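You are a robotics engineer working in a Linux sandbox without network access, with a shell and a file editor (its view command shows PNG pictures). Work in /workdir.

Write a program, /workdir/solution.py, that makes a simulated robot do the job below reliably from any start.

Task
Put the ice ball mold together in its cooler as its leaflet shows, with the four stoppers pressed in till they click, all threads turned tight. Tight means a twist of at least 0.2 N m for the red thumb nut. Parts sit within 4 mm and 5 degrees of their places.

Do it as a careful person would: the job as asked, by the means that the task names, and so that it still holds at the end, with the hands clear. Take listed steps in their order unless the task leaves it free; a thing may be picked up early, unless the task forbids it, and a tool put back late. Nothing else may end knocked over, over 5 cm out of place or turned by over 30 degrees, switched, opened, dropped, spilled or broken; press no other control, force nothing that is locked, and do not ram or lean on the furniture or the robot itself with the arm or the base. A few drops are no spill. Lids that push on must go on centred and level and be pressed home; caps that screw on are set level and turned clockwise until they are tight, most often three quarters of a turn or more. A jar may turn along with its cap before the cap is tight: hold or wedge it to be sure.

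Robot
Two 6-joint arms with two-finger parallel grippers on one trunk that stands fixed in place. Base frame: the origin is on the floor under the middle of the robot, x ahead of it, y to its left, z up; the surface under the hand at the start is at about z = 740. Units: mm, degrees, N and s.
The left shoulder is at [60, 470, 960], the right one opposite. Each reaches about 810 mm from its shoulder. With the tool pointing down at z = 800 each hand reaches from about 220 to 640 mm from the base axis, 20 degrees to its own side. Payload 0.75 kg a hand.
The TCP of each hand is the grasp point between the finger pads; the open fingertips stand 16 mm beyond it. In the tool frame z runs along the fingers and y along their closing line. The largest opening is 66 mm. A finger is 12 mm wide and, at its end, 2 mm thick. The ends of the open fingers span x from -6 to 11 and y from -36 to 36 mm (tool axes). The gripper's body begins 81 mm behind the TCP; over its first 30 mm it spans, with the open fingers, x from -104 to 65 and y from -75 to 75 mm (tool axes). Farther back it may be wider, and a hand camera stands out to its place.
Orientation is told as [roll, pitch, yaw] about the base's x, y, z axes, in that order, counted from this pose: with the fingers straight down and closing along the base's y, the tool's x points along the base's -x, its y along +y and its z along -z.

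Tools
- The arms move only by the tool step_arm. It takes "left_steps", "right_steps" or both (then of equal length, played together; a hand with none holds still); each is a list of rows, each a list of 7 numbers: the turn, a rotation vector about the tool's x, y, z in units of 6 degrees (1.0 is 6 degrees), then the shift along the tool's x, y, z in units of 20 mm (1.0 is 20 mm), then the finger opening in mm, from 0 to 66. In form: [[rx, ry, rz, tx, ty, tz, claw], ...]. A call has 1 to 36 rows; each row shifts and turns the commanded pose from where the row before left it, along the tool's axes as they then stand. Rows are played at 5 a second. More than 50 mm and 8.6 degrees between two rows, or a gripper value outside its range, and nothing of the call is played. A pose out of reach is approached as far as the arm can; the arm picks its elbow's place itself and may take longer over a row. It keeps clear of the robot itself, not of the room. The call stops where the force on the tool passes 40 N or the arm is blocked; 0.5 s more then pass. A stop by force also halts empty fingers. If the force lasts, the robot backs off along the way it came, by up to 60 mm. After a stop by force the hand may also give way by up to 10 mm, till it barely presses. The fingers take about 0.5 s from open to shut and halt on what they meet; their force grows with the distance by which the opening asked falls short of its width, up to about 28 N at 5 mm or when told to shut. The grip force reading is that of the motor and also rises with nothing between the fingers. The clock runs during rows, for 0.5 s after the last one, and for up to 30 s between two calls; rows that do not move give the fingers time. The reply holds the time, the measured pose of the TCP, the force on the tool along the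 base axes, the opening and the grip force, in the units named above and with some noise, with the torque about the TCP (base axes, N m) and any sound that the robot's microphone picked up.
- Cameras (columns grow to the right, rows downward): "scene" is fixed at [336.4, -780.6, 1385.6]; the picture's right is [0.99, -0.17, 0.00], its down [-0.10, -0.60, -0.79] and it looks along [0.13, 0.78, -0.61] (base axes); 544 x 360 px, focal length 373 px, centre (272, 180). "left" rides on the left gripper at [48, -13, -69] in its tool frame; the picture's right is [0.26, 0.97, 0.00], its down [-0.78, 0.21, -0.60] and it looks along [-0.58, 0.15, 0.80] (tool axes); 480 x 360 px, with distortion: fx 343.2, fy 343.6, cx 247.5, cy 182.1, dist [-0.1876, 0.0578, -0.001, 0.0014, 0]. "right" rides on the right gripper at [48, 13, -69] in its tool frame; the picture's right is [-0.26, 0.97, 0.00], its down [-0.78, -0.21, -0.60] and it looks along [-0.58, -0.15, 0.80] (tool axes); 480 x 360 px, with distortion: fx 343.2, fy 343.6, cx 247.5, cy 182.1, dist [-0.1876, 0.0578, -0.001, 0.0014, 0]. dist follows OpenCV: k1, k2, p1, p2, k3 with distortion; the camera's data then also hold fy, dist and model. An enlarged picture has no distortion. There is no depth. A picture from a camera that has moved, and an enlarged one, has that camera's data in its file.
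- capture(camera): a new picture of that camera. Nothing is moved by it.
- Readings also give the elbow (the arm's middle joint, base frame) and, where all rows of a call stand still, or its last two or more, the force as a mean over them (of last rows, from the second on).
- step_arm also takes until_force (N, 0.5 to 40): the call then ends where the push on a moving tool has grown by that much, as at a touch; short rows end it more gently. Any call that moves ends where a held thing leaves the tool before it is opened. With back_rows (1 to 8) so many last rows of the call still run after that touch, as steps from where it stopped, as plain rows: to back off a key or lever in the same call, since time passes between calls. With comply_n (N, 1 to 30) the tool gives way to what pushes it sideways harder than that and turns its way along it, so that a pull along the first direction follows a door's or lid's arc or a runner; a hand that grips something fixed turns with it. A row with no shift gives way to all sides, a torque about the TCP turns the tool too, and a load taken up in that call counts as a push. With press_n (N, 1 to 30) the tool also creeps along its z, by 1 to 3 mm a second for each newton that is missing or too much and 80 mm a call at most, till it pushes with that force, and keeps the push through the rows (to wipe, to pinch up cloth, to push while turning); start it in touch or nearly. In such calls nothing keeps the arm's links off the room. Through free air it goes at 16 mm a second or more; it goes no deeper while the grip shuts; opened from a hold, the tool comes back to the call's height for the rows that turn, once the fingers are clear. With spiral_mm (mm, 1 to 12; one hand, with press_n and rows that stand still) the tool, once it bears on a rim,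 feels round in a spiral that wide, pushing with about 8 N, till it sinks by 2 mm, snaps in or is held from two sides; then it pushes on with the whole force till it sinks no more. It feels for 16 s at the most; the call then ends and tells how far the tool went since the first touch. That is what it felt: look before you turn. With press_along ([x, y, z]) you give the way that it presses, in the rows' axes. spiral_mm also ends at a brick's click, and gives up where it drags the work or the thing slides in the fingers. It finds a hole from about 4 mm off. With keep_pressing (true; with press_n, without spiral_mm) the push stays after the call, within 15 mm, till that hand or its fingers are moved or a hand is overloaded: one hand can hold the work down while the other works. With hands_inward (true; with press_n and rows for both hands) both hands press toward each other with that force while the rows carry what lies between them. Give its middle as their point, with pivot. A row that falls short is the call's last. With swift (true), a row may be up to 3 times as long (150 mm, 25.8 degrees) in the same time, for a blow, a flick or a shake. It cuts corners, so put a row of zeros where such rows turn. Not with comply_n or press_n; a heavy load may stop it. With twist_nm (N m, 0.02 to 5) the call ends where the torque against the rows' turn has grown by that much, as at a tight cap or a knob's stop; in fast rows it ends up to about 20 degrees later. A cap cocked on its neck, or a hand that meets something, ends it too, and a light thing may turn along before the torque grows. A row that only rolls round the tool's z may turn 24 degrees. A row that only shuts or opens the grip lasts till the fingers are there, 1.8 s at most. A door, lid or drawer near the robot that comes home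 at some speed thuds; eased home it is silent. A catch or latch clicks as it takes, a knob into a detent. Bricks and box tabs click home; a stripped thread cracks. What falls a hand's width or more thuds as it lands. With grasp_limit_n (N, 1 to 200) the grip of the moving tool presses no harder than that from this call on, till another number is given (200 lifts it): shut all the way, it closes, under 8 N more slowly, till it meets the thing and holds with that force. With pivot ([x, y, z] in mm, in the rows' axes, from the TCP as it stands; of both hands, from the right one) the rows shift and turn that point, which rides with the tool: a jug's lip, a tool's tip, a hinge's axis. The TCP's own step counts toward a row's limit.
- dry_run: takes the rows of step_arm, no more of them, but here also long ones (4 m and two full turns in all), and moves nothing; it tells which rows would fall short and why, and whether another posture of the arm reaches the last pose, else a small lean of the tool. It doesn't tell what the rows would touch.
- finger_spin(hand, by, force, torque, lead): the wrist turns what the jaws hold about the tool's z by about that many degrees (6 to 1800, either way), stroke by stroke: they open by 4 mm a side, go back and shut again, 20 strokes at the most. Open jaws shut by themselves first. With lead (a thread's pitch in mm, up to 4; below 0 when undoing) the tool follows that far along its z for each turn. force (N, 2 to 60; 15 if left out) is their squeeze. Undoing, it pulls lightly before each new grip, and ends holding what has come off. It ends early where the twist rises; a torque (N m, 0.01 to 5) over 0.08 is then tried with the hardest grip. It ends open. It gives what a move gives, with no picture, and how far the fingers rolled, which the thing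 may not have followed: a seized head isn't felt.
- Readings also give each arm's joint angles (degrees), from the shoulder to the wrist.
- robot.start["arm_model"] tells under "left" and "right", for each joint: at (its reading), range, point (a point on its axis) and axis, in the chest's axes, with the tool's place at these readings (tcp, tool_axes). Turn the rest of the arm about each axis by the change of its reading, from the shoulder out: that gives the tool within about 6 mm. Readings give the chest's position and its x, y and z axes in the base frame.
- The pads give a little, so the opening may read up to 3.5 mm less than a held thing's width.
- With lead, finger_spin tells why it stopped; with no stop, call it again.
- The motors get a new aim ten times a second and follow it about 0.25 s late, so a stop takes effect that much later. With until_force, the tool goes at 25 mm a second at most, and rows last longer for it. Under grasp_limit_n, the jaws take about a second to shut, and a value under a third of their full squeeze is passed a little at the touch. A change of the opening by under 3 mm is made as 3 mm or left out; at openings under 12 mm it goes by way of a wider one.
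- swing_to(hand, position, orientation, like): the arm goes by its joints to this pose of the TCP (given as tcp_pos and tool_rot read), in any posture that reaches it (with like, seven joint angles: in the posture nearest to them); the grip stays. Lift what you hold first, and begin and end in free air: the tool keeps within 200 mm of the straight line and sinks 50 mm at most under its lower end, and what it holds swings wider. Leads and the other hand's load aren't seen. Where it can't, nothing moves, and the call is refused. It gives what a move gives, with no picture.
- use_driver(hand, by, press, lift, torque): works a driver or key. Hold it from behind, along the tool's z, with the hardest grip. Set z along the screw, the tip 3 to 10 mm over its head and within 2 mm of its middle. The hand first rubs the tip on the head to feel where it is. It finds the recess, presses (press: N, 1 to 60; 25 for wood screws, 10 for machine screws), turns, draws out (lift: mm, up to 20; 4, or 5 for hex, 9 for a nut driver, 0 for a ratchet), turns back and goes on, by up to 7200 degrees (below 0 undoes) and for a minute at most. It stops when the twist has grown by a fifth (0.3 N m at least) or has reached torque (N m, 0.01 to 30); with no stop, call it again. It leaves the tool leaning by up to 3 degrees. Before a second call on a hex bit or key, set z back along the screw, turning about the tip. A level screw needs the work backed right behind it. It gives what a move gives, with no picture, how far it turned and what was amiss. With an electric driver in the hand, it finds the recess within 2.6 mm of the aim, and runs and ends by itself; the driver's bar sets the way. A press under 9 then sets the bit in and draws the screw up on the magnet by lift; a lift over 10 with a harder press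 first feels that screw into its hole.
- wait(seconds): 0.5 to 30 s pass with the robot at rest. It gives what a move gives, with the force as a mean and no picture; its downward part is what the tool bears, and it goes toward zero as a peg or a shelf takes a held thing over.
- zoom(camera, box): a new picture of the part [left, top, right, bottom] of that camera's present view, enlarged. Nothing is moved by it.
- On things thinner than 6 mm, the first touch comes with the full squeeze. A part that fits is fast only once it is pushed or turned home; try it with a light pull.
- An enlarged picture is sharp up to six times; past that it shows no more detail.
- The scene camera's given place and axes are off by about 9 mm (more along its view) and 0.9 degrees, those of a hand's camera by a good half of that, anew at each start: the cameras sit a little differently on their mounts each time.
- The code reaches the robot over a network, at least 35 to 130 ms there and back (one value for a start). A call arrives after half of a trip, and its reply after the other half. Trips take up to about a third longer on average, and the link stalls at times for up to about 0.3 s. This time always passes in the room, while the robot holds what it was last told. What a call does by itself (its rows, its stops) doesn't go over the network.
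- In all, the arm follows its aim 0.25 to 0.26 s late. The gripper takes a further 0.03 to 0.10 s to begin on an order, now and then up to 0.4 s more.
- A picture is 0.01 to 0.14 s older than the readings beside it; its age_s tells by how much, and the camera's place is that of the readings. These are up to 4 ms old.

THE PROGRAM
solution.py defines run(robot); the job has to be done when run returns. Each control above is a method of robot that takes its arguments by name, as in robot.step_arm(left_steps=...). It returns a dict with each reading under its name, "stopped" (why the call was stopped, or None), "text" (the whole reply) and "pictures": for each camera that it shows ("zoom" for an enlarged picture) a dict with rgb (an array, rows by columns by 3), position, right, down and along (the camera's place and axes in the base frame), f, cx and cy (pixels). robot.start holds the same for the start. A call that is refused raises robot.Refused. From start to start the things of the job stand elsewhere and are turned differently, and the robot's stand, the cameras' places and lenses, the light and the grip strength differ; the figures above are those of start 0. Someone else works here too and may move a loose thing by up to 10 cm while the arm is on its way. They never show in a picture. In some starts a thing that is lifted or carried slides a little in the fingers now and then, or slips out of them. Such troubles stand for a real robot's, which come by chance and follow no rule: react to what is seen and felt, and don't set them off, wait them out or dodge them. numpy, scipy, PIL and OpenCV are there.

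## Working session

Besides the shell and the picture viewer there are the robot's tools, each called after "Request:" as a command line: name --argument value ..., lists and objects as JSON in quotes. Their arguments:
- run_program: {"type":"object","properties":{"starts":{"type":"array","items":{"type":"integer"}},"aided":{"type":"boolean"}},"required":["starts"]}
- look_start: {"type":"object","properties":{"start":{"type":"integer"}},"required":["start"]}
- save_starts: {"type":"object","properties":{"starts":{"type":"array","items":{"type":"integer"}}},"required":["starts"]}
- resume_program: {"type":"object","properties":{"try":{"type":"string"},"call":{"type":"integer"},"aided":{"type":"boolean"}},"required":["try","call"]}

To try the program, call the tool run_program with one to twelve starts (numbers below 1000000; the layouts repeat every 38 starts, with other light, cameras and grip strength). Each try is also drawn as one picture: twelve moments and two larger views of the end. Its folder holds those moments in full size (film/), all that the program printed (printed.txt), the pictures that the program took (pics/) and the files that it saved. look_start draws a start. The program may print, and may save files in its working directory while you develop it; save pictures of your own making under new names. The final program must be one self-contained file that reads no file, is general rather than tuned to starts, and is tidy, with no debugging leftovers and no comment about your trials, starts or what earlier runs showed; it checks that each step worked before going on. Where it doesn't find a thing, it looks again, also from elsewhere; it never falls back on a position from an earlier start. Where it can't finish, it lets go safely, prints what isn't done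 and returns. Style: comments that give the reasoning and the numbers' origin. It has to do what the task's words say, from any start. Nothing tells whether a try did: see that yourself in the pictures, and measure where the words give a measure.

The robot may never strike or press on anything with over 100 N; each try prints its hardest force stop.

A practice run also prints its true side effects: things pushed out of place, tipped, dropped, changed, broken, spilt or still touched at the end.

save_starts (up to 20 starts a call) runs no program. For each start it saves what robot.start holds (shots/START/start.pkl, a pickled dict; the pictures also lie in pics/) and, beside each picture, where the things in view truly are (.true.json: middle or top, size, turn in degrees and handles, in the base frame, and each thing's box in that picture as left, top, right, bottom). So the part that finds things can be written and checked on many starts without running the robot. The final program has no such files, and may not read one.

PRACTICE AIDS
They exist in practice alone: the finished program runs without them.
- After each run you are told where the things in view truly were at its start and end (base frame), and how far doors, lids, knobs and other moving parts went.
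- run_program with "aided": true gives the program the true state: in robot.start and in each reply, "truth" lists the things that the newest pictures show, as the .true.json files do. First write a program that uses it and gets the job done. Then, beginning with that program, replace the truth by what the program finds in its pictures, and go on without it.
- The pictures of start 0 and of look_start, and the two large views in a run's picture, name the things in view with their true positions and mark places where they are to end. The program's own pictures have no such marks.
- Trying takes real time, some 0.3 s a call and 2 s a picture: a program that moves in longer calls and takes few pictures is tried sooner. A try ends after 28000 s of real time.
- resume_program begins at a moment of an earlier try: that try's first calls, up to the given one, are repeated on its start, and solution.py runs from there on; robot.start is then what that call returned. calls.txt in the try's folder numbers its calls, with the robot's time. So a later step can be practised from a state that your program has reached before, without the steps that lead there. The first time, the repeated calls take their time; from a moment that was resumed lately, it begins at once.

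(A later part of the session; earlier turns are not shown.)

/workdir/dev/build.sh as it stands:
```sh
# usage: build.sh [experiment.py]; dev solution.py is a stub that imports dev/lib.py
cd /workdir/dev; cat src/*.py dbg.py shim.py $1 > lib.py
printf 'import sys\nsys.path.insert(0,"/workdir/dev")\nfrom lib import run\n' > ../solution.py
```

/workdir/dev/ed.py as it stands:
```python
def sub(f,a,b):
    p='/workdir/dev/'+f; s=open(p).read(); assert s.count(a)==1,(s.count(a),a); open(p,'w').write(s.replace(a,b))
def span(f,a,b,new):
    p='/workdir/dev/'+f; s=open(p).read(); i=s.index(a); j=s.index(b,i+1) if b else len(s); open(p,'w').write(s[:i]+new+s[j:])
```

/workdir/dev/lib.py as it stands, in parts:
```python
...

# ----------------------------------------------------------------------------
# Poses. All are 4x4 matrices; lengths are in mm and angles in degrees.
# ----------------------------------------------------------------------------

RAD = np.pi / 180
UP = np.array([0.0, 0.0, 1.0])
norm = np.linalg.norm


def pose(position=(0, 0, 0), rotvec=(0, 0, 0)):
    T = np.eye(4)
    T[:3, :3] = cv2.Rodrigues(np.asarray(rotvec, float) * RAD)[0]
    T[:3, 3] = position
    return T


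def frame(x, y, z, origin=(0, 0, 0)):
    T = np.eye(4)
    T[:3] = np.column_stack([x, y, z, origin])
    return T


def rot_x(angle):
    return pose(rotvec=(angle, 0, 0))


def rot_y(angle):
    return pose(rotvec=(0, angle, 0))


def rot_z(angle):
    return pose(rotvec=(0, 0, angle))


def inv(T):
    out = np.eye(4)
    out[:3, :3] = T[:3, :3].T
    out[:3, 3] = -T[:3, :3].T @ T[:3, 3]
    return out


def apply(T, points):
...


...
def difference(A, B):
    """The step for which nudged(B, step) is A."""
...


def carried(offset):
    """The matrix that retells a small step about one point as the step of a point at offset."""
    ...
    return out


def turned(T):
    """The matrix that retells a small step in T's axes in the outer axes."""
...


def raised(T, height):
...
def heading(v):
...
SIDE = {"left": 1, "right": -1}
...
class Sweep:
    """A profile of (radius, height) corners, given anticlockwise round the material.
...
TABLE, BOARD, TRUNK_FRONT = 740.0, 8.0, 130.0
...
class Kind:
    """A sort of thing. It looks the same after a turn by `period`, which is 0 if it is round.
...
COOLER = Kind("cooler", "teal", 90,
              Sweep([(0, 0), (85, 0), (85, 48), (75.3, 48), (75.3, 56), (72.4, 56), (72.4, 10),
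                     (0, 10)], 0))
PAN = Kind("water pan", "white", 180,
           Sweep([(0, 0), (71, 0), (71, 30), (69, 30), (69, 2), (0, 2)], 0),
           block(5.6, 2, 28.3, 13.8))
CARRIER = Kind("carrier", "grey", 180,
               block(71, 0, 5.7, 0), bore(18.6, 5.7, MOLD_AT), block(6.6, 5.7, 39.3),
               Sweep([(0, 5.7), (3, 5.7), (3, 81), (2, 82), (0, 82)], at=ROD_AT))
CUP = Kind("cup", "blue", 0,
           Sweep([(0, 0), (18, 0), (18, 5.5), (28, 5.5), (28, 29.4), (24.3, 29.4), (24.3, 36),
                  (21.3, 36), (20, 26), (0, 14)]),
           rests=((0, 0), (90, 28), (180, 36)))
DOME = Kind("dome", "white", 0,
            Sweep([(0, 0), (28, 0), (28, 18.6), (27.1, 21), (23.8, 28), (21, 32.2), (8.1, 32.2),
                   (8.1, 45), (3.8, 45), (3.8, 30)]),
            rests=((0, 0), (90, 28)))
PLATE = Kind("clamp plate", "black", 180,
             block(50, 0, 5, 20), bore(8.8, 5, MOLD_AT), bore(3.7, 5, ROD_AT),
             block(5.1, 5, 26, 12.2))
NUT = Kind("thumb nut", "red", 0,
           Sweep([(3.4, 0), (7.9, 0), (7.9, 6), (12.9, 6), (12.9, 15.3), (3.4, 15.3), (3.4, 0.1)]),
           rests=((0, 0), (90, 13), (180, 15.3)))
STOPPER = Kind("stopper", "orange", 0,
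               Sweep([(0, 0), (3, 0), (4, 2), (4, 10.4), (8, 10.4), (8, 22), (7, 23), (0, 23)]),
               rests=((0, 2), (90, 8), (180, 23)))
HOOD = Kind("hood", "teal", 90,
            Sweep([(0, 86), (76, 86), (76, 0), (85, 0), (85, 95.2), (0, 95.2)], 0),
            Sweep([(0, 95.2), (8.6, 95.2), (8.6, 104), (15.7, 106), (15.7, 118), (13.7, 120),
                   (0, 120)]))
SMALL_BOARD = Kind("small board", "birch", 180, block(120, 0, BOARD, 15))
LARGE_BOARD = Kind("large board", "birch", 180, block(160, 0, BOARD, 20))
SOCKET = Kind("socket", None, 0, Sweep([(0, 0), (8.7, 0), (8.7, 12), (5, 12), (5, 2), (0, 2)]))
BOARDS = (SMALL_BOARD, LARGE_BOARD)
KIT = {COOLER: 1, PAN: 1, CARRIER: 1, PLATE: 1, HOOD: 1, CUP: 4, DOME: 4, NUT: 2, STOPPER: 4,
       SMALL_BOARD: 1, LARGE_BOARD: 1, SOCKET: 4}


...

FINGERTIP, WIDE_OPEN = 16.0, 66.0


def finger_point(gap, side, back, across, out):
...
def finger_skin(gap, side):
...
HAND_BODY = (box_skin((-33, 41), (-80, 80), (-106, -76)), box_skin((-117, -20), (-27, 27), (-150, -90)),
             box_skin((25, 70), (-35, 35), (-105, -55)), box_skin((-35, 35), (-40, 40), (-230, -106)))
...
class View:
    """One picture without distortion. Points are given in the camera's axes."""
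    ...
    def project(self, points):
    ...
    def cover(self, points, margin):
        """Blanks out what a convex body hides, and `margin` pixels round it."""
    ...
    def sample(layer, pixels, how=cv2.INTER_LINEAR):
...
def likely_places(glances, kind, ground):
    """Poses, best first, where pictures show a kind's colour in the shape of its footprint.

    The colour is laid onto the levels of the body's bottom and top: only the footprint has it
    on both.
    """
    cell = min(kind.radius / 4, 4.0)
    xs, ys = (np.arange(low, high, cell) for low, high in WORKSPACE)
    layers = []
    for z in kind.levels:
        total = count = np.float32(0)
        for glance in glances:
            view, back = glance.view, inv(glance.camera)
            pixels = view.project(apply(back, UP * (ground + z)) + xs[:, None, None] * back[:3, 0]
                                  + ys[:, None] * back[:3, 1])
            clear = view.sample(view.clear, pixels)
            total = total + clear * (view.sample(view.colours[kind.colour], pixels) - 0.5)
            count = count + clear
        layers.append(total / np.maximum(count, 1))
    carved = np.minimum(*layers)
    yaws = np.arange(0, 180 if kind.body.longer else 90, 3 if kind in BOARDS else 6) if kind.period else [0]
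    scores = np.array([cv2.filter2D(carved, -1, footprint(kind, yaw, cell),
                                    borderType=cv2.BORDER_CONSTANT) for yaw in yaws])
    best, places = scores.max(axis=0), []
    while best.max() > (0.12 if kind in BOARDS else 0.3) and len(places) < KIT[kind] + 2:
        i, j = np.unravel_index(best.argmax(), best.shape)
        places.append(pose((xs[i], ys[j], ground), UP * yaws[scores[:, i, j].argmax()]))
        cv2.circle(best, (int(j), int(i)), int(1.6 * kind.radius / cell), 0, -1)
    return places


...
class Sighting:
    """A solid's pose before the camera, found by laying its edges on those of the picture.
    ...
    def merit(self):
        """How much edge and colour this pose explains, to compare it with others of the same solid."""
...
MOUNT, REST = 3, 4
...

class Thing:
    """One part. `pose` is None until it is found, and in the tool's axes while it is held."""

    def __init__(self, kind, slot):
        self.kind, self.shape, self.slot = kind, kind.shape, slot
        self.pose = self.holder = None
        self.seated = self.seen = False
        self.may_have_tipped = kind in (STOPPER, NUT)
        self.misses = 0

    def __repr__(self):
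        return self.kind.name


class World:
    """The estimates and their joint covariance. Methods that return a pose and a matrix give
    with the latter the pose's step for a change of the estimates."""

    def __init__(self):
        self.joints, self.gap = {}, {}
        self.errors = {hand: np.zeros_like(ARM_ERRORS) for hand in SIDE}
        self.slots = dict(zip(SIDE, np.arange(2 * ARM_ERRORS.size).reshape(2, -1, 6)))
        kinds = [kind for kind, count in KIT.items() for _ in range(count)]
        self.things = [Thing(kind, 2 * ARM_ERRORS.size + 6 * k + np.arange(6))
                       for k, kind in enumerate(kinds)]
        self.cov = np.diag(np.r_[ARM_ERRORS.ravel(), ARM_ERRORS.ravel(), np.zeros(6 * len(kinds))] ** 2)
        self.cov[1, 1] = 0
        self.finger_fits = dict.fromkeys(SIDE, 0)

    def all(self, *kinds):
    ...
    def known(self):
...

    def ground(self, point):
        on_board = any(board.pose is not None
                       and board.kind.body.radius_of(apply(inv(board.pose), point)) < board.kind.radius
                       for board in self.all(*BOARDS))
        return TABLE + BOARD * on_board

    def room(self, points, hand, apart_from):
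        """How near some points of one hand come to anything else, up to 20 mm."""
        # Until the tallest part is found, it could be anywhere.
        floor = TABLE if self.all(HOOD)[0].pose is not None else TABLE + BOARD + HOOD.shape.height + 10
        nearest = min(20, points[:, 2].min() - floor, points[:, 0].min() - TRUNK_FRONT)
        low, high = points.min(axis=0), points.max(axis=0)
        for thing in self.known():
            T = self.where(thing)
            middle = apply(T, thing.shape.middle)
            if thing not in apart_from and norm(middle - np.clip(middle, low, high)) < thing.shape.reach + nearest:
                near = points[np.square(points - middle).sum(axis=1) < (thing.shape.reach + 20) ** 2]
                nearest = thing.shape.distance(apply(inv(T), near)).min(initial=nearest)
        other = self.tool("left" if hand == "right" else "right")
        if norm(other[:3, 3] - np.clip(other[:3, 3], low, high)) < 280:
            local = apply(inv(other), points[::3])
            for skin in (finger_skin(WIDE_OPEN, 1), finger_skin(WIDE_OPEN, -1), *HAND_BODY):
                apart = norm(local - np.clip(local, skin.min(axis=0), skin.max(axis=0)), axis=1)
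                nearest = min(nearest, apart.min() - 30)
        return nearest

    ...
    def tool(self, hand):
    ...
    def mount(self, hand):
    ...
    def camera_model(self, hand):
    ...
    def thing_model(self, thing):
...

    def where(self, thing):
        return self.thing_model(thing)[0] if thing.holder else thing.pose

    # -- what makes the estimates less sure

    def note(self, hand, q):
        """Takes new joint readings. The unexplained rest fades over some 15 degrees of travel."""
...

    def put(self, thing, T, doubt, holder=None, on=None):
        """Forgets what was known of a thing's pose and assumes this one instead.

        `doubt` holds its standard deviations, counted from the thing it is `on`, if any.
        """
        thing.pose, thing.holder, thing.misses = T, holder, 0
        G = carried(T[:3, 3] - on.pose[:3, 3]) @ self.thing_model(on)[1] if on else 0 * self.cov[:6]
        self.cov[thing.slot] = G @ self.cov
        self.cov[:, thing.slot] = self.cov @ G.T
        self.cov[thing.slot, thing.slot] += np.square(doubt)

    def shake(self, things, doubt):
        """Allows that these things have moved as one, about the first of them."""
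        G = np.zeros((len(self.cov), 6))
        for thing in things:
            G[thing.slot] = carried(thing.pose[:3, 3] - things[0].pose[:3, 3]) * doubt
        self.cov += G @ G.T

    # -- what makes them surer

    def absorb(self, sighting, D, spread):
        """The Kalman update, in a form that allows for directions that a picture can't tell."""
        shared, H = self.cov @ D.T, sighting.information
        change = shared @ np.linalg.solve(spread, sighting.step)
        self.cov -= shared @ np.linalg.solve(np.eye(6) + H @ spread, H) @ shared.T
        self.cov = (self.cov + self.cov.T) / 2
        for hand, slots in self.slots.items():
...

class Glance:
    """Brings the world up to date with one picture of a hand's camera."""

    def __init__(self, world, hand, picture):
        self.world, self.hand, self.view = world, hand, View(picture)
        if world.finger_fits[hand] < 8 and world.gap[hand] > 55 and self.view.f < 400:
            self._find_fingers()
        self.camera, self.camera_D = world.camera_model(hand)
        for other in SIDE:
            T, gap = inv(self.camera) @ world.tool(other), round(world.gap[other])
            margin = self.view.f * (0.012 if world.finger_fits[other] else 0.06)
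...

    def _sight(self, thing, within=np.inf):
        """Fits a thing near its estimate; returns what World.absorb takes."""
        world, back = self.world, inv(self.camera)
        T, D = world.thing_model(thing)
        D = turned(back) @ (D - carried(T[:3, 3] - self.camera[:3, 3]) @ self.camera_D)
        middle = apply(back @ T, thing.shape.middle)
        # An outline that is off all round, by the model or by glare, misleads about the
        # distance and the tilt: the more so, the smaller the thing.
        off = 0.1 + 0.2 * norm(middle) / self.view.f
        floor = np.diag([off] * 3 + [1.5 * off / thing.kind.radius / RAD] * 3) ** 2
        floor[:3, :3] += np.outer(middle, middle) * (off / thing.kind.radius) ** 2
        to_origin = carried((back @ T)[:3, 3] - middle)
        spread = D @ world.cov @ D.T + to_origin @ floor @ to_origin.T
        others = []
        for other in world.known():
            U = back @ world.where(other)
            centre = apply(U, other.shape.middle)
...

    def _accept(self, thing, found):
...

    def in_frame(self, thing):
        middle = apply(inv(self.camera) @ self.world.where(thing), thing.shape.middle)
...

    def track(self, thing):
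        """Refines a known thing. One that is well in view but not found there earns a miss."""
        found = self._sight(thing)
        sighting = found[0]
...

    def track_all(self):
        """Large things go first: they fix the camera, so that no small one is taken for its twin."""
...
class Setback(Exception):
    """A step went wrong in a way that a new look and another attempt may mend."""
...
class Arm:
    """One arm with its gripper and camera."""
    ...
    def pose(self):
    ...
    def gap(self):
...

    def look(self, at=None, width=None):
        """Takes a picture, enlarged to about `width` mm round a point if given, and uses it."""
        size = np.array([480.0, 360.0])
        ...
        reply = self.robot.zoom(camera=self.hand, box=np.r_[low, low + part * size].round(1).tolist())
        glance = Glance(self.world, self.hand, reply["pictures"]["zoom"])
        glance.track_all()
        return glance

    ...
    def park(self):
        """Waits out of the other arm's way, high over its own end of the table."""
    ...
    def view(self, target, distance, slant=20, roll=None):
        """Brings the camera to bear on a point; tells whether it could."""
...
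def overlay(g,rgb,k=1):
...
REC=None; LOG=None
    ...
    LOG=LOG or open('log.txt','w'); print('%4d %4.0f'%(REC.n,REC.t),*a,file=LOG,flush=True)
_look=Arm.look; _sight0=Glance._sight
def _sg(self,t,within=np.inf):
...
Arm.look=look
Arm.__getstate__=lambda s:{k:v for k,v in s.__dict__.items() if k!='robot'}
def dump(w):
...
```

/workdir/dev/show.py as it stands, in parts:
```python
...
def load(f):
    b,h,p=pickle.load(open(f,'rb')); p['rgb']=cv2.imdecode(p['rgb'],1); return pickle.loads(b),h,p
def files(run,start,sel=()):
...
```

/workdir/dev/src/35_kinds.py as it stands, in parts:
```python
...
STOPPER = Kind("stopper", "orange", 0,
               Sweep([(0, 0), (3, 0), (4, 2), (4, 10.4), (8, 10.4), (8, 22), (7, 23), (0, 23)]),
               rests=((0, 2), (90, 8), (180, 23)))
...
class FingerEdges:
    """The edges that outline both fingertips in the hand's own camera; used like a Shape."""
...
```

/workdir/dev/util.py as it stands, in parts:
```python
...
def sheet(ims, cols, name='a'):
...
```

View /workdir/dev/v/a.png

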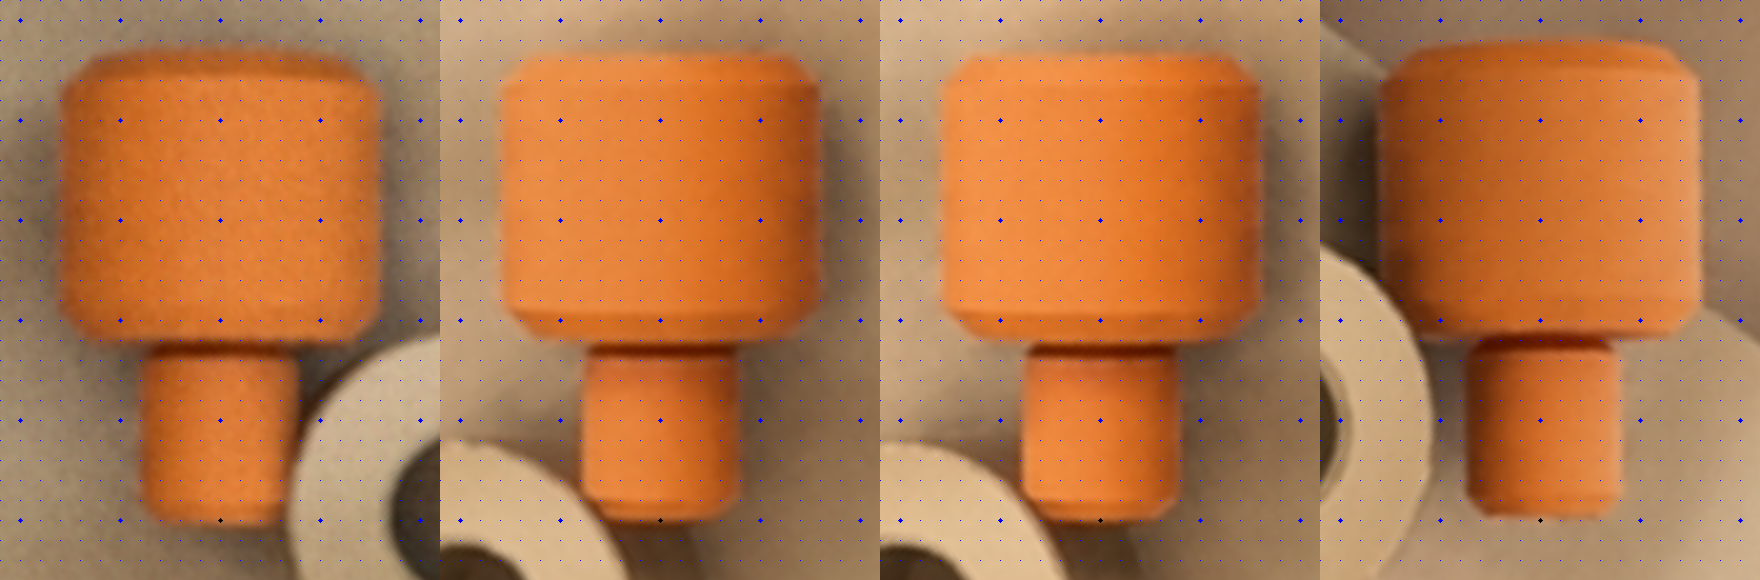

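```bash
cd /workdir/dev && export OMP_NUM_THREADS=1 OPENBLAS_NUM_THREADS=1 && python - <<'E'
from ed import *
sub('src/35_kinds.py',"Sweep([(0, 0), (3, 0), (4, 2), (4, 10.4), (8, 10.4), (8, 22), (7, 23), (0, 23)]),","Sweep([(0, 0), (3.1, 0), (3.9, 0.8), (3.9, 9), (6.5, 9), (8, 10.5), (8, 21.5),\n                      (6.5, 23), (0, 23)]),")
E
sh build.sh x2.py; cat > t.py <<'E'
from show import *
ims=[]
for r,st in [(15,1),(15,7)]+[(16,s) for s in (39,43,45,52,69,60,78,104)]:
  for k in (0,8):
    L=[load(f) for f in files(r,st)[k:k+8]]; w,h,p=L[0]; w0=World(); p=dict(p,rgb=np.mean([l[2]['rgb'] for l in L],0)); v=View(p); m=w0.mount(h)
    D=np.zeros((6,len(w0.cov))); D[:,w0.slots[h][MOUNT]]=-turned(inv(m))@carried(-m[:3,3]); sp=D@w0.cov@D.T+np.diag([0.05,0.05,0.1,0.1,0.1,0.05])**2
    S=[Sighting(v,FingerEdges(w.gap[h]),'black',raised(inv(m),dz),sp,first_reach=16) for dz in range(-24,25,8)]
    b=max(S,key=lambda s:s.support); wl=load(files(r,st)[-1])[0]
    print(st,h[0],np.array([s.support for s in S]),difference(inv(b.pose),m),wl.errors[h][MOUNT])
E
python t.py
```

```text
1 r [0.62 0.86 0.98 0.69 0.65 0.51 0.57] [-9.68  3.5   6.63 -0.31  0.18  0.46] [-6.73  1.73 -1.03 -0.28 -0.23 -0.19]
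1 l [0.53 0.68 0.87 0.99 0.99 0.7  0.6 ] [-0.32 -3.84 -0.14  0.47  0.17 -0.4 ] [-0.27 -4.07 -0.09  0.37  0.11 -0.47]
7 r [0.61 0.85 0.98 0.98 0.98 0.64 0.55] [-4.79  1.76 -1.51 -0.14 -0.17  0.02] [-4.52  1.8  -1.51 -0.14 -0.38  0.02]
7 l [0.56 0.53 0.77 0.99 0.99 0.69 0.58] [ 0.91 -3.52 -1.13 -0.44 -0.32  0.31] [ 1.21 -3.73 -0.96 -0.54 -0.58  0.26]
39 r [0.67 0.81 0.99 0.98 0.74 0.59 0.6 ] [-5.05 -0.5   5.5   0.54 -0.16  0.1 ] [-4.96  0.07  5.69  0.83 -0.29  0.26]
39 l [0.83 0.89 0.99 0.99 0.71 0.71 0.6 ] [-5.47  2.58 -2.25 -0.4  -0.29 -0.1 ] [-5.32  2.53 -2.2  -0.42 -0.41 -0.11]
43 r [0.83 0.83 0.99 0.99 0.7  0.64 0.59] [-2.34 -1.85  1.67  0.36 -0.06 -0.06] [-2.18 -1.54  1.74  0.51 -0.21  0.01]
43 l [0.57 0.55 0.87 0.98 0.98 0.98 0.66] [ 6.47 -2.31 -3.64 -0.48  0.2  -0.  ] [ 4.42  2.68  2.39 -0.19  0.46  1.7 ]
45 r [0.55 0.8  0.82 0.99 0.99 0.67 0.53] [ 2.43 -0.92 -3.44  0.14  0.13 -0.08] [ 2.6  -1.38 -3.59 -0.08  0.04 -0.21]
45 l [0.8  0.83 0.98 0.98 0.7  0.52 0.58] [ 1.95  8.98  0.55 -0.23  0.21 -0.41] [ 2.11  9.69  0.41  0.13  0.11 -0.2 ]
52 r [0.85 0.82 0.99 0.99 0.72 0.69 0.52] [-3.35 -2.94  5.81  0.21  0.05 -0.2 ] [-3.22 -3.35  5.73 -0.01 -0.02 -0.33]
52 l [0.63 0.88 0.99 0.99 0.74 0.64 0.6 ] [-7.26 -1.82  3.38  0.19  0.16 -0.04] [-7.25 -1.89  3.36  0.15  0.14 -0.05]
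69 r [0.54 0.81 0.8  0.98 0.98 0.71 0.52] [ 3.45  0.52  0.4   0.15  0.3  -0.14] [ 3.57  0.35  0.27  0.06  0.23 -0.21]
69 l [0.48 0.63 0.81 0.99 0.99 0.77 0.71] [ 0.65 -4.24 -4.51  0.12 -0.21 -0.04] [-1.07  0.52  1.37  0.53 -0.04  1.34]
60 r [0.56 0.82 0.8  0.99 0.99 0.72 0.56] [ 7.03 -2.76 -2.76  0.15  0.24  0.31] [ 7.2  -2.82 -2.82  0.1   0.13  0.3 ]
60 l [0.52 0.78 0.99 0.99 0.7  0.68 0.5 ] [-1.96 -2.27  3.38  0.12  0.03  0.29] [-1.83 -1.82  3.16  0.37  0.    0.43]
78 r [0.54 0.83 0.86 0.99 0.99 0.65 0.6 ] [ 1.31  2.07 -0.22 -0.54 -0.04  0.3 ] [ 1.54  1.89 -0.3  -0.65 -0.19  0.26]
78 l [0.53 0.75 0.98 0.98 0.66 0.52 0.54] [-2.46 -1.41  4.69 -0.09 -0.16 -0.06] [-2.24 -1.74  4.78 -0.22 -0.37 -0.16]
104 r [0.56 0.65 0.79 0.98 0.98 0.7  0.52] [ 4.97  0.97 -1.08 -0.01 -0.16  0.11] [ 5.3   0.88 -1.09 -0.06 -0.4   0.08]
104 l [0.82 0.98 0.98 0.62 0.53 0.52 0.52] [-6.41  4.29 11.38  0.16 -0.05 -0.11] [-3.39  8.15  4.23  0.85 -0.49  1.11]
```

```bash
cd /workdir/dev && export OMP_NUM_THREADS=1 OPENBLAS_NUM_THREADS=1 && cat > t.py <<'E'
from show import *
ims=[]
for r,st,sel in [(16,69,['41','23','35']),(15,1,['35']),(16,60,['6','10','16','18'])]:
  for f in files(r,st,sel):
    w,h,p=load(f); g=Glance(w,h,p); g.track_all(); c=g.view.colours
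    m=(np.dstack([c['orange'],c['black'],c['birch']*.6])*255).astype(np.uint8); ims.append(cv2.resize(np.vstack([overlay(g,p['rgb']),m]),None,fx=.75,fy=.75,interpolation=cv2.INTER_AREA))
sheet(ims,4)
E
python t.py; grep -h "water pan \[\|carrier \[" ../runs/016*/log.txt | awk '{printf "%s %s | ", $3, $(NF-1)}'; ls -d ../runs/016*; grep -h miss ../runs/016_start60/log.txt | head
```

```text
water 89.1 | carrier 89.0 | water 90.9 | carrier 91.0 | water 93.1 | carrier 93.2 | water 90.0 | carrier 90.0 | water 92.6 | carrier 102.7 | water 97.9 | carrier 90.0 | water 22.4 | carrier 90.2 | water 89.7 | carrier 89.5 | ../runs/016_start104
../runs/016_start39
../runs/016_start43
../runs/016_start45
../runs/016_start52
../runs/016_start60
../runs/016_start69
../runs/016_start78
  23   53     miss dome share 0.60 sup 0.27 fill 0.00 sur 11
  23   53     miss thumb nut share 1.00 sup 0.49 fill 0.41 sur 2
  23   53     miss thumb nut share 1.00 sup 0.50 fill 0.00 sur 3
  23   53     miss stopper share 0.95 sup 0.25 fill 0.00 sur 4
  25   58     miss cooler share 0.79 sup 0.23 fill 0.34 sur 7
  25   58     miss carrier share 0.33 sup 0.26 fill 0.01 sur 1
  25   58     miss cup share 0.70 sup 0.30 fill 0.49 sur 9
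  25   58     miss cup share 0.99 sup 0.37 fill 0.33 sur 9
  25   58     miss dome share 1.00 sup 0.32 fill 0.30 sur 8
  25   58     miss dome share 1.00 sup 0.36 fill 0.38 sur 16
```

View /workdir/dev/v/a.png

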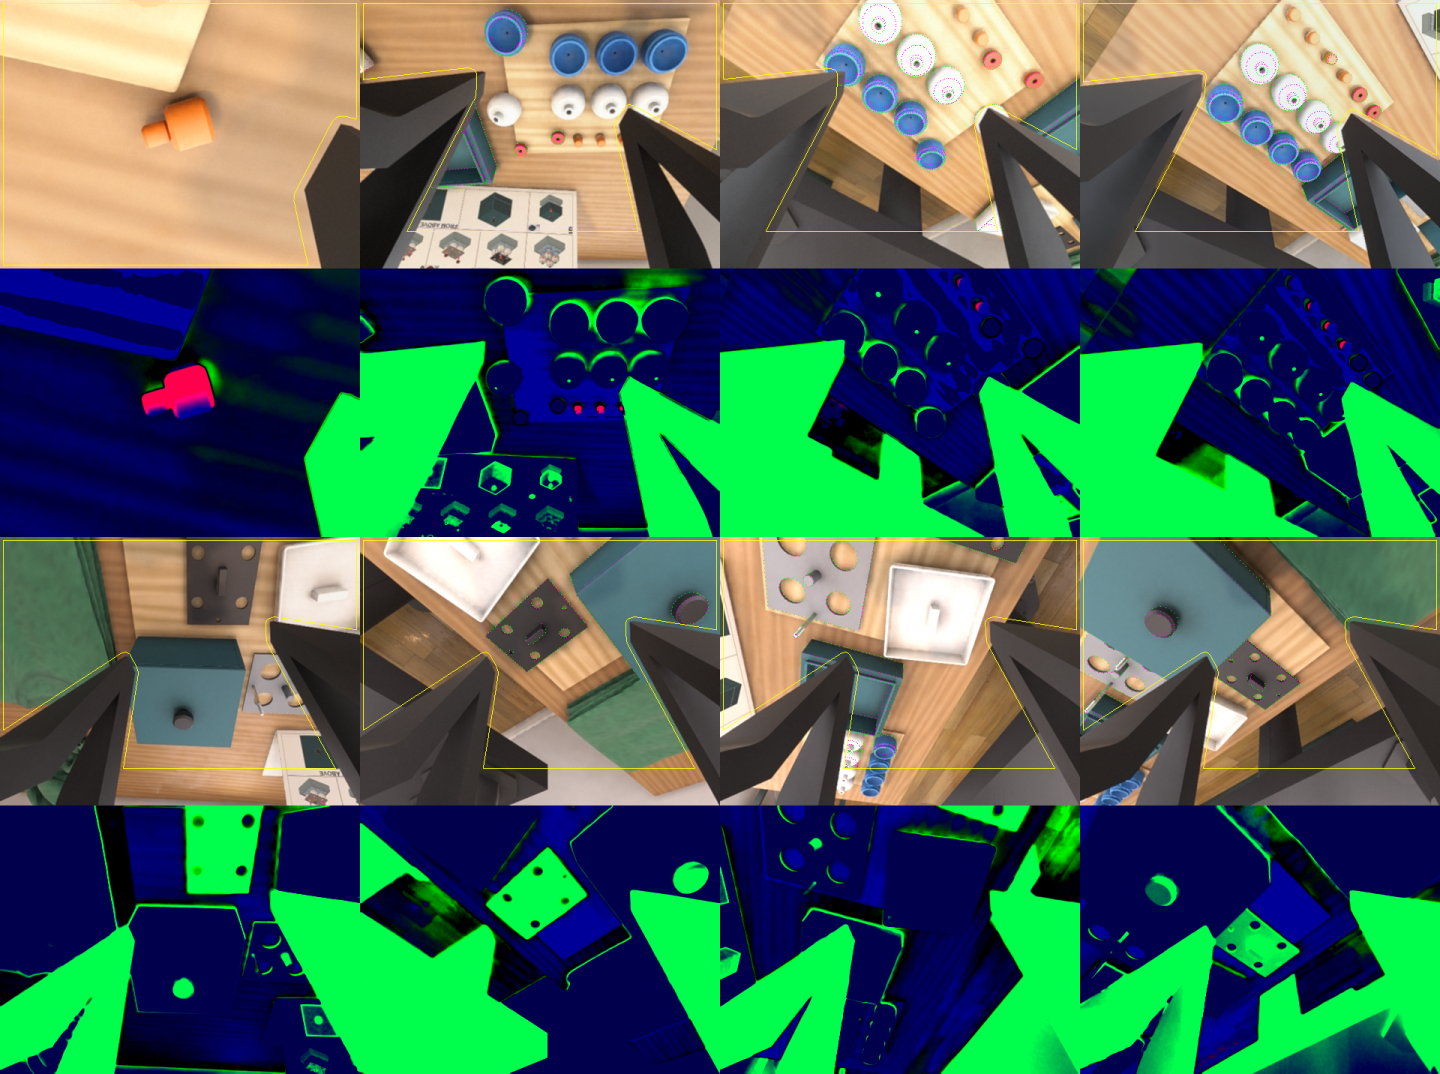

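```bash
cd /workdir/dev && export OMP_NUM_THREADS=1 OPENBLAS_NUM_THREADS=1 && python - <<'E'
from ed import *
f='src/50_world.py'
span(f,'class Thing:','class World:','''class Thing:
    """One part. `pose` is None until it is found, and in the tool's axes while it is held."""

    def __init__(self, kind, slot):
        self.kind, self.shape, self.slot = kind, kind.shape, slot
        self.pose = self.holder = None
        self.seated = self.seen = False
        self.may_have_tipped = kind in SMALL_PARTS
        self.misses = 0

    def __repr__(self):
        return self.kind.name

    @property
    def lost(self):
        return self.pose is None or self.misses >= 3


''')
sub(f,'''    def __init__(self):
        self.joints, self.gap = {}, {}
        self.errors''','''    def __init__(self):
        self.joints, self.gap = {}, {}
        self.forget()

    def forget(self):
        self.errors''')
sub(f,"        self.finger_fits = dict.fromkeys(SIDE, 0)\n","        self.rear = self.right_end = None\n")
sub(f,'''    def ground(self, point):''','''    def stack(self):
        """The cooler and all that is seated in it."""
        return self.all(COOLER) + [thing for thing in self.things if thing.seated]

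    def ground(self, point):''')
span(f,'        # Until the tallest part','        low, high = points.min','''        x, y, z = (points - UP * TABLE).T
        if self.rear is None:
            # Before the first look, the tallest part could be anywhere.
            nearest = min(20, z.min() - BOARD - HOOD.shape.height - 10)
        else:
            # The leaflet leans back behind the kit, and other people's things lie to its right.
            leaflet = np.maximum(self.rear + 0.4 * z - x, z - 250)
            clutter = np.maximum(y - self.right_end, z - 70)
            nearest = min(20, z.min(), x.min() - TRUNK_FRONT, leaflet.min(), clutter.min())
''')
span(f,'    def put(self','    # -- what makes them surer','''    def put(self, thing, T, doubt, holder=None, on=None):
        """Forgets what was known of a thing's pose and assumes this one instead.

        `doubt` holds its standard deviations, counted from the thing it is `on`, if any.
        """
        thing.pose, thing.holder, thing.misses = T, holder, 0
        G = carried(T[:3, 3] - on.pose[:3, 3]) @ self.thing_model(on)[1] if on else 0 * self.cov[:6]
        self.cov[thing.slot] = G @ self.cov
        self.cov[:, thing.slot] = self.cov @ G.T
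        self.shake([thing], doubt)

    def shake(self, things, doubt):
        """Allows that these things have moved as one, about the first of them or the pads."""
        centre = PADS if things[0].holder else things[0].pose[:3, 3]
        G = np.zeros((len(self.cov), 6))
        for thing in things:
            G[thing.slot] = carried(thing.pose[:3, 3] - centre) * doubt
        self.cov += G @ G.T

''')
sub(f,'''    def where(self, thing):
        return self.thing_model(thing)[0] if thing.holder else thing.pose
''','''    def where(self, thing):
        return self.thing_model(thing)[0] if thing.holder else thing.pose

    def middle(self, thing):
        return apply(self.where(thing), thing.shape.middle)
''')
span(f,'\n\nclass Glance:','    def _sight(','''
    def find_fingers(self, hand, pictures):
        """Ties a camera to its open fingertips, which alone stay sharp in the mean of some pictures.

        The camera is least sure along its own view, so the fit starts from several distances.
        """
        view = View(dict(pictures[0], rgb=np.mean([picture["rgb"] for picture in pictures], axis=0)))
        fingers, mount = FingerEdges(self.gap[hand]), self.mount(hand)
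        D = np.zeros((6, len(self.cov)))
        D[:, self.slots[hand][MOUNT]] = -turned(inv(mount)) @ carried(-mount[:3, 3])
        spread = D @ self.cov @ D.T + np.diag([0.05, 0.05, 0.1, 0.15, 0.2, 0.1]) ** 2
        best = max((Sighting(view, fingers, "black", raised(inv(mount), farther), spread, first_reach=16)
                    for farther in range(-28, 29, 4)), key=lambda sighting: sighting.support)
        best.step = difference(best.pose, inv(mount))
        self.absorb(best, D, spread)


class Glance:
    """Brings the world up to date with one picture of a hand's camera."""

    def __init__(self, world, hand, picture):
        self.world, self.hand, self.view = world, hand, View(picture)
        self.joints = dict(world.joints)
        self.recall()
        for other in SIDE:
            T, gap = inv(self.camera) @ world.tool(other), round(world.gap[other])
            body = () if other == hand else HAND_BODY
            for skin in (finger_skin(gap, 1), finger_skin(gap, -1)) + body:
                self.view.cover(apply(T, skin), self.view.f * (0.012 if other == hand else 0.005))
        for thing in world.things:
            thing.seen = False

    def recall(self):
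        """Sets the world's arms as they stood for this picture."""
        for hand, q in self.joints.items():
            self.world.note(hand, q)
        self.camera, self.camera_D = self.world.camera_model(self.hand)

''')
span(f,'    def in_frame(self',None,'''    def size_of(self, kind, point):
        """The radius in pixels of such a thing at that point."""
        return self.view.f * kind.radius / norm(point - self.camera[:3, 3])

    def in_frame(self, thing):
        middle = apply(inv(self.camera), self.world.middle(thing))
        edge = self.view.size / 2 + 1.3 * self.view.f * thing.shape.reach / max(middle[2], 1)
        return middle[2] > 0 and (abs(self.view.project(middle) - self.view.size / 2) < edge).all()

    def track(self, thing):
        """Refines a known thing. One that is well in view but not found there earns a miss.

        Returns whether it was found, or None if the picture can't tell.
        """
        if not self.in_frame(thing) or self.size_of(thing.kind, self.world.middle(thing)) < 13:
            return None
        found = self._sight(thing)
        sighting = found[0]
        share, support = (0.35, 0.6) if sighting.searched else (0.08, 0.5)
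        if (sighting.share > share and sighting.support > support and sighting.fill > 0.2
                and sighting.surprise < 25):
            self._accept(thing, found)
            return True
        if sighting.share > 0.35:
            thing.misses += 1 if sighting.fill > 0.2 else 3
            return False
        return None

    def track_all(self):
        """Large things go first: they fix the camera, so that no small one is taken for its twin."""
        for thing in sorted(self.world.known(), key=lambda t: (t.kind in BOARDS, -t.kind.radius)):
            if thing.kind is not SOCKET:
                self.track(thing)

    def identify(self, thing, place):
        """Tries every way that a thing can lie at a place, and keeps the best if it is good."""
        world, kind, tries = self.world, thing.kind, []
        before = thing.pose, thing.misses, world.cov.copy()
        tilt = 7 if thing.may_have_tipped or not kind.period else 1.5
        doubt = (30, 30, 4, tilt, tilt, 15)
        eye, bulk = self.camera[:3, 3], UP * np.mean(kind.levels)
        ray = apply(place, bulk) - eye
        for tip, height in kind.rests if thing.may_have_tipped else kind.rests[:1]:
            for yaw in range(0, 360, 30) if tip == 90 else (0, 90) if kind in (PAN, CARRIER) else (0,):
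                T = raised(place, height) @ rot_z(yaw) @ rot_y(tip)
                centre = apply(T, bulk)
                T[:3, 3] += eye + ray * (centre - eye)[2] / ray[2] - centre
                world.put(thing, T, doubt)
                tries.append((T, self._sight(thing, within=6 + kind.radius / 8)))
        T, found = max(tries, key=lambda one: one[1][0].merit())
        best = found[0]
        good = best.support > 0.62 and best.fill > 0.4 and best.share > 0.55 and best.surprise < 25
        if good:
            world.put(thing, T, doubt)
            self._accept(thing, found)
        else:
            thing.pose, thing.misses, world.cov = before
        return good

    def unexplained(self, kind):
        """Lost things of a kind, each with a place of its colour where nothing is known to be."""
        world = self.world
        if not any(thing.lost for thing in world.all(kind)):
            return
        for place in likely_places([self], kind, TABLE if kind is COOLER else TABLE + BOARD):
            def away(thing):
                return 200 if thing.pose is None else norm((world.middle(thing) - place[:3, 3])[:2])

            lost = [thing for thing in world.all(kind) if thing.lost and not thing.holder]
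            taken = any(away(other) < 0.7 * (other.kind.radius + kind.radius)
                        for other in world.all(*PARTS) if not other.lost)
            # Farther back there are only the leaflet's drawings of the parts.
            if lost and not taken and place[0, 3] < (world.rear or np.inf) + 45:
                yield min(lost, key=away), place

    def search(self, *kinds):
        for kind in kinds:
            for thing, place in self.unexplained(kind):
                self.identify(thing, place)


''')
f='src/35_kinds.py'
sub(f,"BOARDS = (SMALL_BOARD, LARGE_BOARD)\n","""BOARDS = (SMALL_BOARD, LARGE_BOARD)
LARGE_PARTS, MOLD_HALVES, SMALL_PARTS = (COOLER, HOOD, PAN, CARRIER, PLATE), (CUP, DOME), (NUT, STOPPER)
PARTS = LARGE_PARTS + MOLD_HALVES + SMALL_PARTS
""")
sub(f,"FINGERTIP, WIDE_OPEN = 16.0, 66.0\n","FINGERTIP, WIDE_OPEN = 16.0, 66.0\nPADS = np.array([3.0, 0.0, 11.0])\n")
sub(f,'Sweep([(0, 0), (8.7, 0), (8.7, 12), (5, 12), (5, 2), (0, 2)]))','Sweep([(0, 0), (9, 0), (9, 10), (4.5, 10), (4.5, 2), (0, 2)]))')
sub(f,'Kind("socket", None,','Kind("socket", "birch",')
f='src/40_view.py'
sub(f,"    for z in kind.levels:\n","    for z in [np.mean(kind.levels)] if kind in SMALL_PARTS else kind.levels:\n")
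sub(f,"np.minimum(*layers)","np.min(layers, axis=0)")
sub(f,"(0.12 if kind in BOARDS else 0.3) and len(places) < KIT[kind] + 2","(0.1 if kind in BOARDS + SMALL_PARTS else 0.3) and len(places) < 2 * KIT[kind] + 1")
f='src/60_arm.py'
sub(f,'''    def look(self, at=None, width=None):
        """Takes a picture, enlarged to about `width` mm round a point if given, and uses it."""''','''    def picture(self, at=None, width=None):
        """A picture without distortion, enlarged to about `width` mm round a point if given."""''')
sub(f,'''        glance = Glance(self.world, self.hand, reply["pictures"]["zoom"])
''','''        return reply["pictures"]["zoom"]

    def look(self, at=None, width=None):
        glance = Glance(self.world, self.hand, self.picture(at, width))
''')
open('src/70_survey.py','w').write('''# ----------------------------------------------------------------------------
# Finding things.
# ----------------------------------------------------------------------------

# Points of the table, with y counted toward the arm's own side, and the hand's roll for each.
# The rolls differ widely because that tells the joints' errors from the camera's.
FIRST_VIEWS = (((480, 330), 0), ((480, 100), -70), ((420, 200), -150), ((560, 300), -60),
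               ((500, -60), 0), ((440, 130), 80), ((480, 300), 150), ((560, 120), 40))
SEARCH_VIEWS = ((560, 350), (400, 350), (560, 150), (380, 120), (600, 520), (380, 540), (640, 0),
                (300, -20), (680, 300), (290, 300))

# The stoppers' wooden sockets, fixed on the small board: behind its middle, and to the left.
SOCKETS_AT = ((80, 111), (80, 69), (80, 27), (80, -15))


class Survey:
    """Looks over the table with the hands' cameras."""

    def __init__(self, world, arms):
        self.world, self.arms = world, arms

    def first_look(self):
        """Learns the arms' errors and where the parts are."""
        world, shots = self.world, []
        for arm in sorted(self.arms, key=lambda one: -SIDE[one.hand] * one.pose[1, 3]):
            arm.park()
        for distance in (390, 440, 360):
            for arm in self.arms:
                for (x, y), roll in FIRST_VIEWS:
                    s = SIDE[arm.hand]
                    if arm.view((x, s * y, TABLE), distance, roll=s * roll):
                        shots.append((arm.hand, arm.picture(), dict(world.joints)))
                arm.park()
            joints = dict(world.joints)
            # One early mismatch can spoil all that follows; another order then mends that.
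            agreed = any(self._digest(shots[k:] + shots[:k]) > 0.85 for k in (1, 9, 4, 12))
            for hand, q in joints.items():
                world.note(hand, q)
            if agreed:
                return
            world.forget()
        raise Setback("the kit isn't to be made out")

    def _digest(self, shots):
        """Builds the world anew from pictures; returns how well they agree with it (0 to 1)."""
        world, glances, outcomes = self.world, [], {hand: [] for hand in SIDE}
        world.forget()
        for hand in SIDE:
            world.find_fingers(hand, [picture for which, picture, _ in shots if which == hand])
        for hand, picture, joints in shots:
            world.joints = dict(joints)
            glances.append(Glance(world, hand, picture))
        # Parts that have twins come second, once the arms are known well enough to tell them apart.
        for kinds in (LARGE_PARTS, MOLD_HALVES):
            for glance in glances:
                glance.recall()
                outcomes[glance.hand] += [glance.track(thing) for thing in world.all(*kinds)
                                          if thing.pose is not None]
                glance.search(*kinds)
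        for thing in world.all(PAN, CARRIER):
            self._tell_way_round(thing, glances)
        if not all(self._find_board(board, glances) for board in world.all(*BOARDS)):
            return 0.0
        self._furnish()
        return min(found.count(True) / (found.count(True) + found.count(False) + 1)
                   for found in outcomes.values())

    def _tell_way_round(self, thing, glances):
        """Only a faint tab or thin rods tell a square part's x from its y, so all pictures vote."""
        if thing.lost:
            return
        poses, votes = (thing.pose, thing.pose @ rot_z(90)), np.zeros(2)
        for glance, k in product(glances, (0, 1)):
            glance.recall()
            thing.pose = poses[k]
            votes[k] += max(glance.sight(thing)[0].merit(), 0)
        thing.pose = poses[votes.argmax()]

    def _find_board(self, board, glances):
        """Boards differ little from the table, so this takes all pictures at once."""
        for glance in glances:
            glance.recall()
        for place in likely_places(glances, board.kind, TABLE):
            self.world.put(board, place, (4, 4, 0.3, 0.1, 0.1, 2))
            found = []
            for glance in glances:
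                glance.recall()
                found.append(glance.track(board))
            if found.count(True) > max(found.count(False), 2):
                board.misses = 0
                return True
        return False

    def _furnish(self):
        """Adds what stands about the kit."""
        world = self.world
        board = world.all(SMALL_BOARD)[0]
        squared = board.pose @ rot_z(-90 * np.sign(board.pose[1, 0]))
        for socket, at in zip(world.all(SOCKET), SOCKETS_AT):
            world.put(socket, squared @ pose((*at, BOARD)), np.full(6, 0.2), on=board)
        outlines = np.vstack([apply(thing.pose, thing.shape.point) for thing in world.known()
                              if not thing.lost])
        world.rear, world.right_end = outlines[:, 0].max() + 15, outlines[:, 1].min() - 15

    def scan(self, arm, *kinds):
        """Looks for lost things from where the arm is. Small ones take an enlarged picture."""
        glance = arm.look()
        for kind in kinds:
            for thing, place in glance.unexplained(kind):
                point = apply(place, UP * np.mean(kind.levels))
                closer = arm.look(point, 80) if glance.size_of(kind, point) < 16 else glance
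                closer.identify(thing, place)


''')
s=open('src/50_world.py').read().replace('self._sight(','self.sight(').replace('def _sight(','def sight('); open('src/50_world.py','w').write(s)
s=open('shim.py').read().replace('Glance._sight','Glance.sight'); open('shim.py','w').write(s)
span('shim.py','def look(self','Arm.__getstate__','''def _picture(self,*a,**k):
    p=_pic0(self,*a,**k); os.makedirs('g',exist_ok=True); w=self.world; c=w.cov; w.cov=c.astype(np.float32); before=pickle.dumps(w); w.cov=c
    pickle.dump((before,self.hand,{k:(cv2.imencode('.jpg',v,[cv2.IMWRITE_JPEG_QUALITY,97,cv2.IMWRITE_JPEG_SAMPLING_FACTOR,cv2.IMWRITE_JPEG_SAMPLING_FACTOR_444])[1] if k=='rgb' else v) for k,v in p.items()}),open('g/%04d.pkl'%REC.n,'wb'))
    return p
Arm.picture=_picture
''')
sub('shim.py','_look=Arm.look','_pic0=Arm.picture')
sub('show.py',"return pickle.loads(b),h,p","w=pickle.loads(b); w.cov=w.cov.astype(float); w.__dict__.setdefault('rear',None); return w,h,p")
E
sh build.sh x2.py; df -h /workdir | tail -1; cat > t4.py <<'E'
from show import *
import lib
R=[(15,1),(15,7)]+[(16,s) for s in (39,43,45,52,69,60,78,104)]
for r,st in R[int(sys.argv[1])::2]:
    L=[load(f) for f in files(r,st)[:16]]; w=World(); w.gap=L[0][0].gap; s=Survey(w,[]); shots=[(h,p,x.joints) for x,h,p in L]; t0=time.process_time()
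    a=s._digest(shots[1:]+shots[:1]); pickle.dump(w,open('/tmp/w%d.pkl'%st,'wb'))
    print(st,'agree %.2f cpu %.0f'%(a,time.process_time()-t0),[t for t in w.all(*LARGE_PARTS,*MOLD_HALVES) if t.lost],*[np.r_[t.pose[:3,3],heading(t.pose[:,0])].round(1) for t in w.all(*BOARDS) if t.pose is not None],[round(heading(t.pose[:,0])) for t in w.all(PAN,CARRIER)],np.array([t.pose[2,3]-740 for t in w.all(*LARGE_PARTS,*MOLD_HALVES) if not t.lost]).round(1))
E
python t4.py 0 & python t4.py 1; wait
```

```text
/dev/vda        252G  2.4G   79G   3% /
7 agree 0.72 cpu 6 [] [447.5 286.5 739.9  87.7] [ 468.8 -271.   740.    90.1] [90, 90] [0.1 8.7 8.5 8.5 8.8 6.2 8.2 8.2 8.2 8.1 8.4 8.5 8.1]
43 agree 0.90 cpu 6 [] [439.8 336.7 740.   89.4] [ 451.6 -207.9  740.    93.2] [93, 93] [0.2 8.4 8.3 8.8 8.5 8.2 8.6 8.8 9.  8.8 8.4 8.9 8.9]
52 agree 0.96 cpu 5 [] [457.  242.9 739.9  90.5] [ 449.3 -304.6  740.    91.9] [92, 103] [-0.2  8.3  8.4  8.7  8.9  8.1  8.2  8.3  8.5  8.3  7.9  8.4  8.2]
60 agree 0.89 cpu 7 [] [487.6 284.  740.1  91.1] [ 447.1 -278.6  739.8   90.2] [99, 90] [ 1.2  8.5 10.1 10.6 10.7  8.5  8.5  8.4  8.4  8.9  8.2  8.3  8.1]
104 agree 0.89 cpu 5 [] [508.4 241.5 739.7  90.4] [548.7 195.9 740.2  90.4] [-91, 89] [0.  7.9 8.5 8.2 9.1 8.5 5.  8.4 8.6 8.  7.8 7.7 7.8]
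1 agree 0.94 cpu 6 [] [476.5 332.7 740.   90.7] [ 411.3 -215.7  739.9   89.7] [91, 91] [ 0.7  9.  10.6 10.3 11.5 10.1  8.6  8.6  8.1  8.1  8.7  8.7  8.3]
39 agree 0.91 cpu 6 [] [476.  333.4 739.8  90.8] [518.9 185.4 740.1  90.9] [91, 91] [0.2 8.4 8.6 9.2 8.9 8.1 8.5 8.4 8.5 7.7 8.1 8.4 8. ]
45 agree 0.75 cpu 6 [] [446.9 286.5 740.   87.7] [ 467.8 -270.7  739.9   90. ] [90, 90] [0.2 9.2 9.  9.5 9.4 5.7 8.6 8.4 8.3 7.9 8.8 9.  8.9]
69 agree 0.95 cpu 6 [] [ 434.9 -235.4  740.3    0.2] [ 456.5 -175.9  739.7   90.3] [22, 90] [-0.7 19.6  7.2  5.8  7.2  7.1  8.1  8.1  7.8  6.8  8.5  8.5  8.5]
78 agree 0.91 cpu 6 [] [562.9 287.7 739.9  89.5] [ 557.3 -281.4  740.1   89.4] [89, 90] [-0.4  7.2  7.4  7.6  7.7  8.3  8.8  8.6  8.6  7.8  7.7  8.4  8.1]
```

```bash
cd /workdir/dev && export OMP_NUM_THREADS=1 OPENBLAS_NUM_THREADS=1 && cat > t.py <<'E'
from show import *
ims=[]
for r,st in [(15,1),(16,69),(16,60),(16,104)]:
    L=[load(f) for f in files(r,st)[:16]]; w=pickle.load(open('/tmp/w%d.pkl'%st,'rb'))
    xs,ys=np.arange(240,720,2.),np.arange(-520,560,2.); G=np.dstack(np.meshgrid(xs,ys,indexing='ij')+(np.full((len(xs),len(ys)),748.),)); tot=cnt=0; col=0
    for x,h,p in L:
        w.joints=dict(x.joints); g=Glance(w,h,p); v=g.view; px=v.project(apply(inv(g.camera),G))
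        log=np.log(v.image+8); red,blue=log[...,0]-log[...,1],log[...,2]-log[...,1]
        wood=((abs(red-0.22)<0.24)&(abs(blue+0.34)<0.26)&(red-blue>0.2))*v.clear
        m=cv2.erode(v.sample(wood.astype(np.uint8),px),np.ones((5,5))); I=v.sample(np.ascontiguousarray(log[...,1]),px)
        d=np.dstack(np.gradient(I)); tot=tot+m[...,None]*np.tanh(d/.06); cnt=cnt+m[...,None]
    e=tot/(cnt+1.); ims.append(np.clip(128+200*np.dstack([e[...,0],e[...,1],e.sum(2)/2]),0,255).astype(np.uint8)[::-1,::-1])
sheet(ims,2)
E
python t.py
```

```text
(no output)
```

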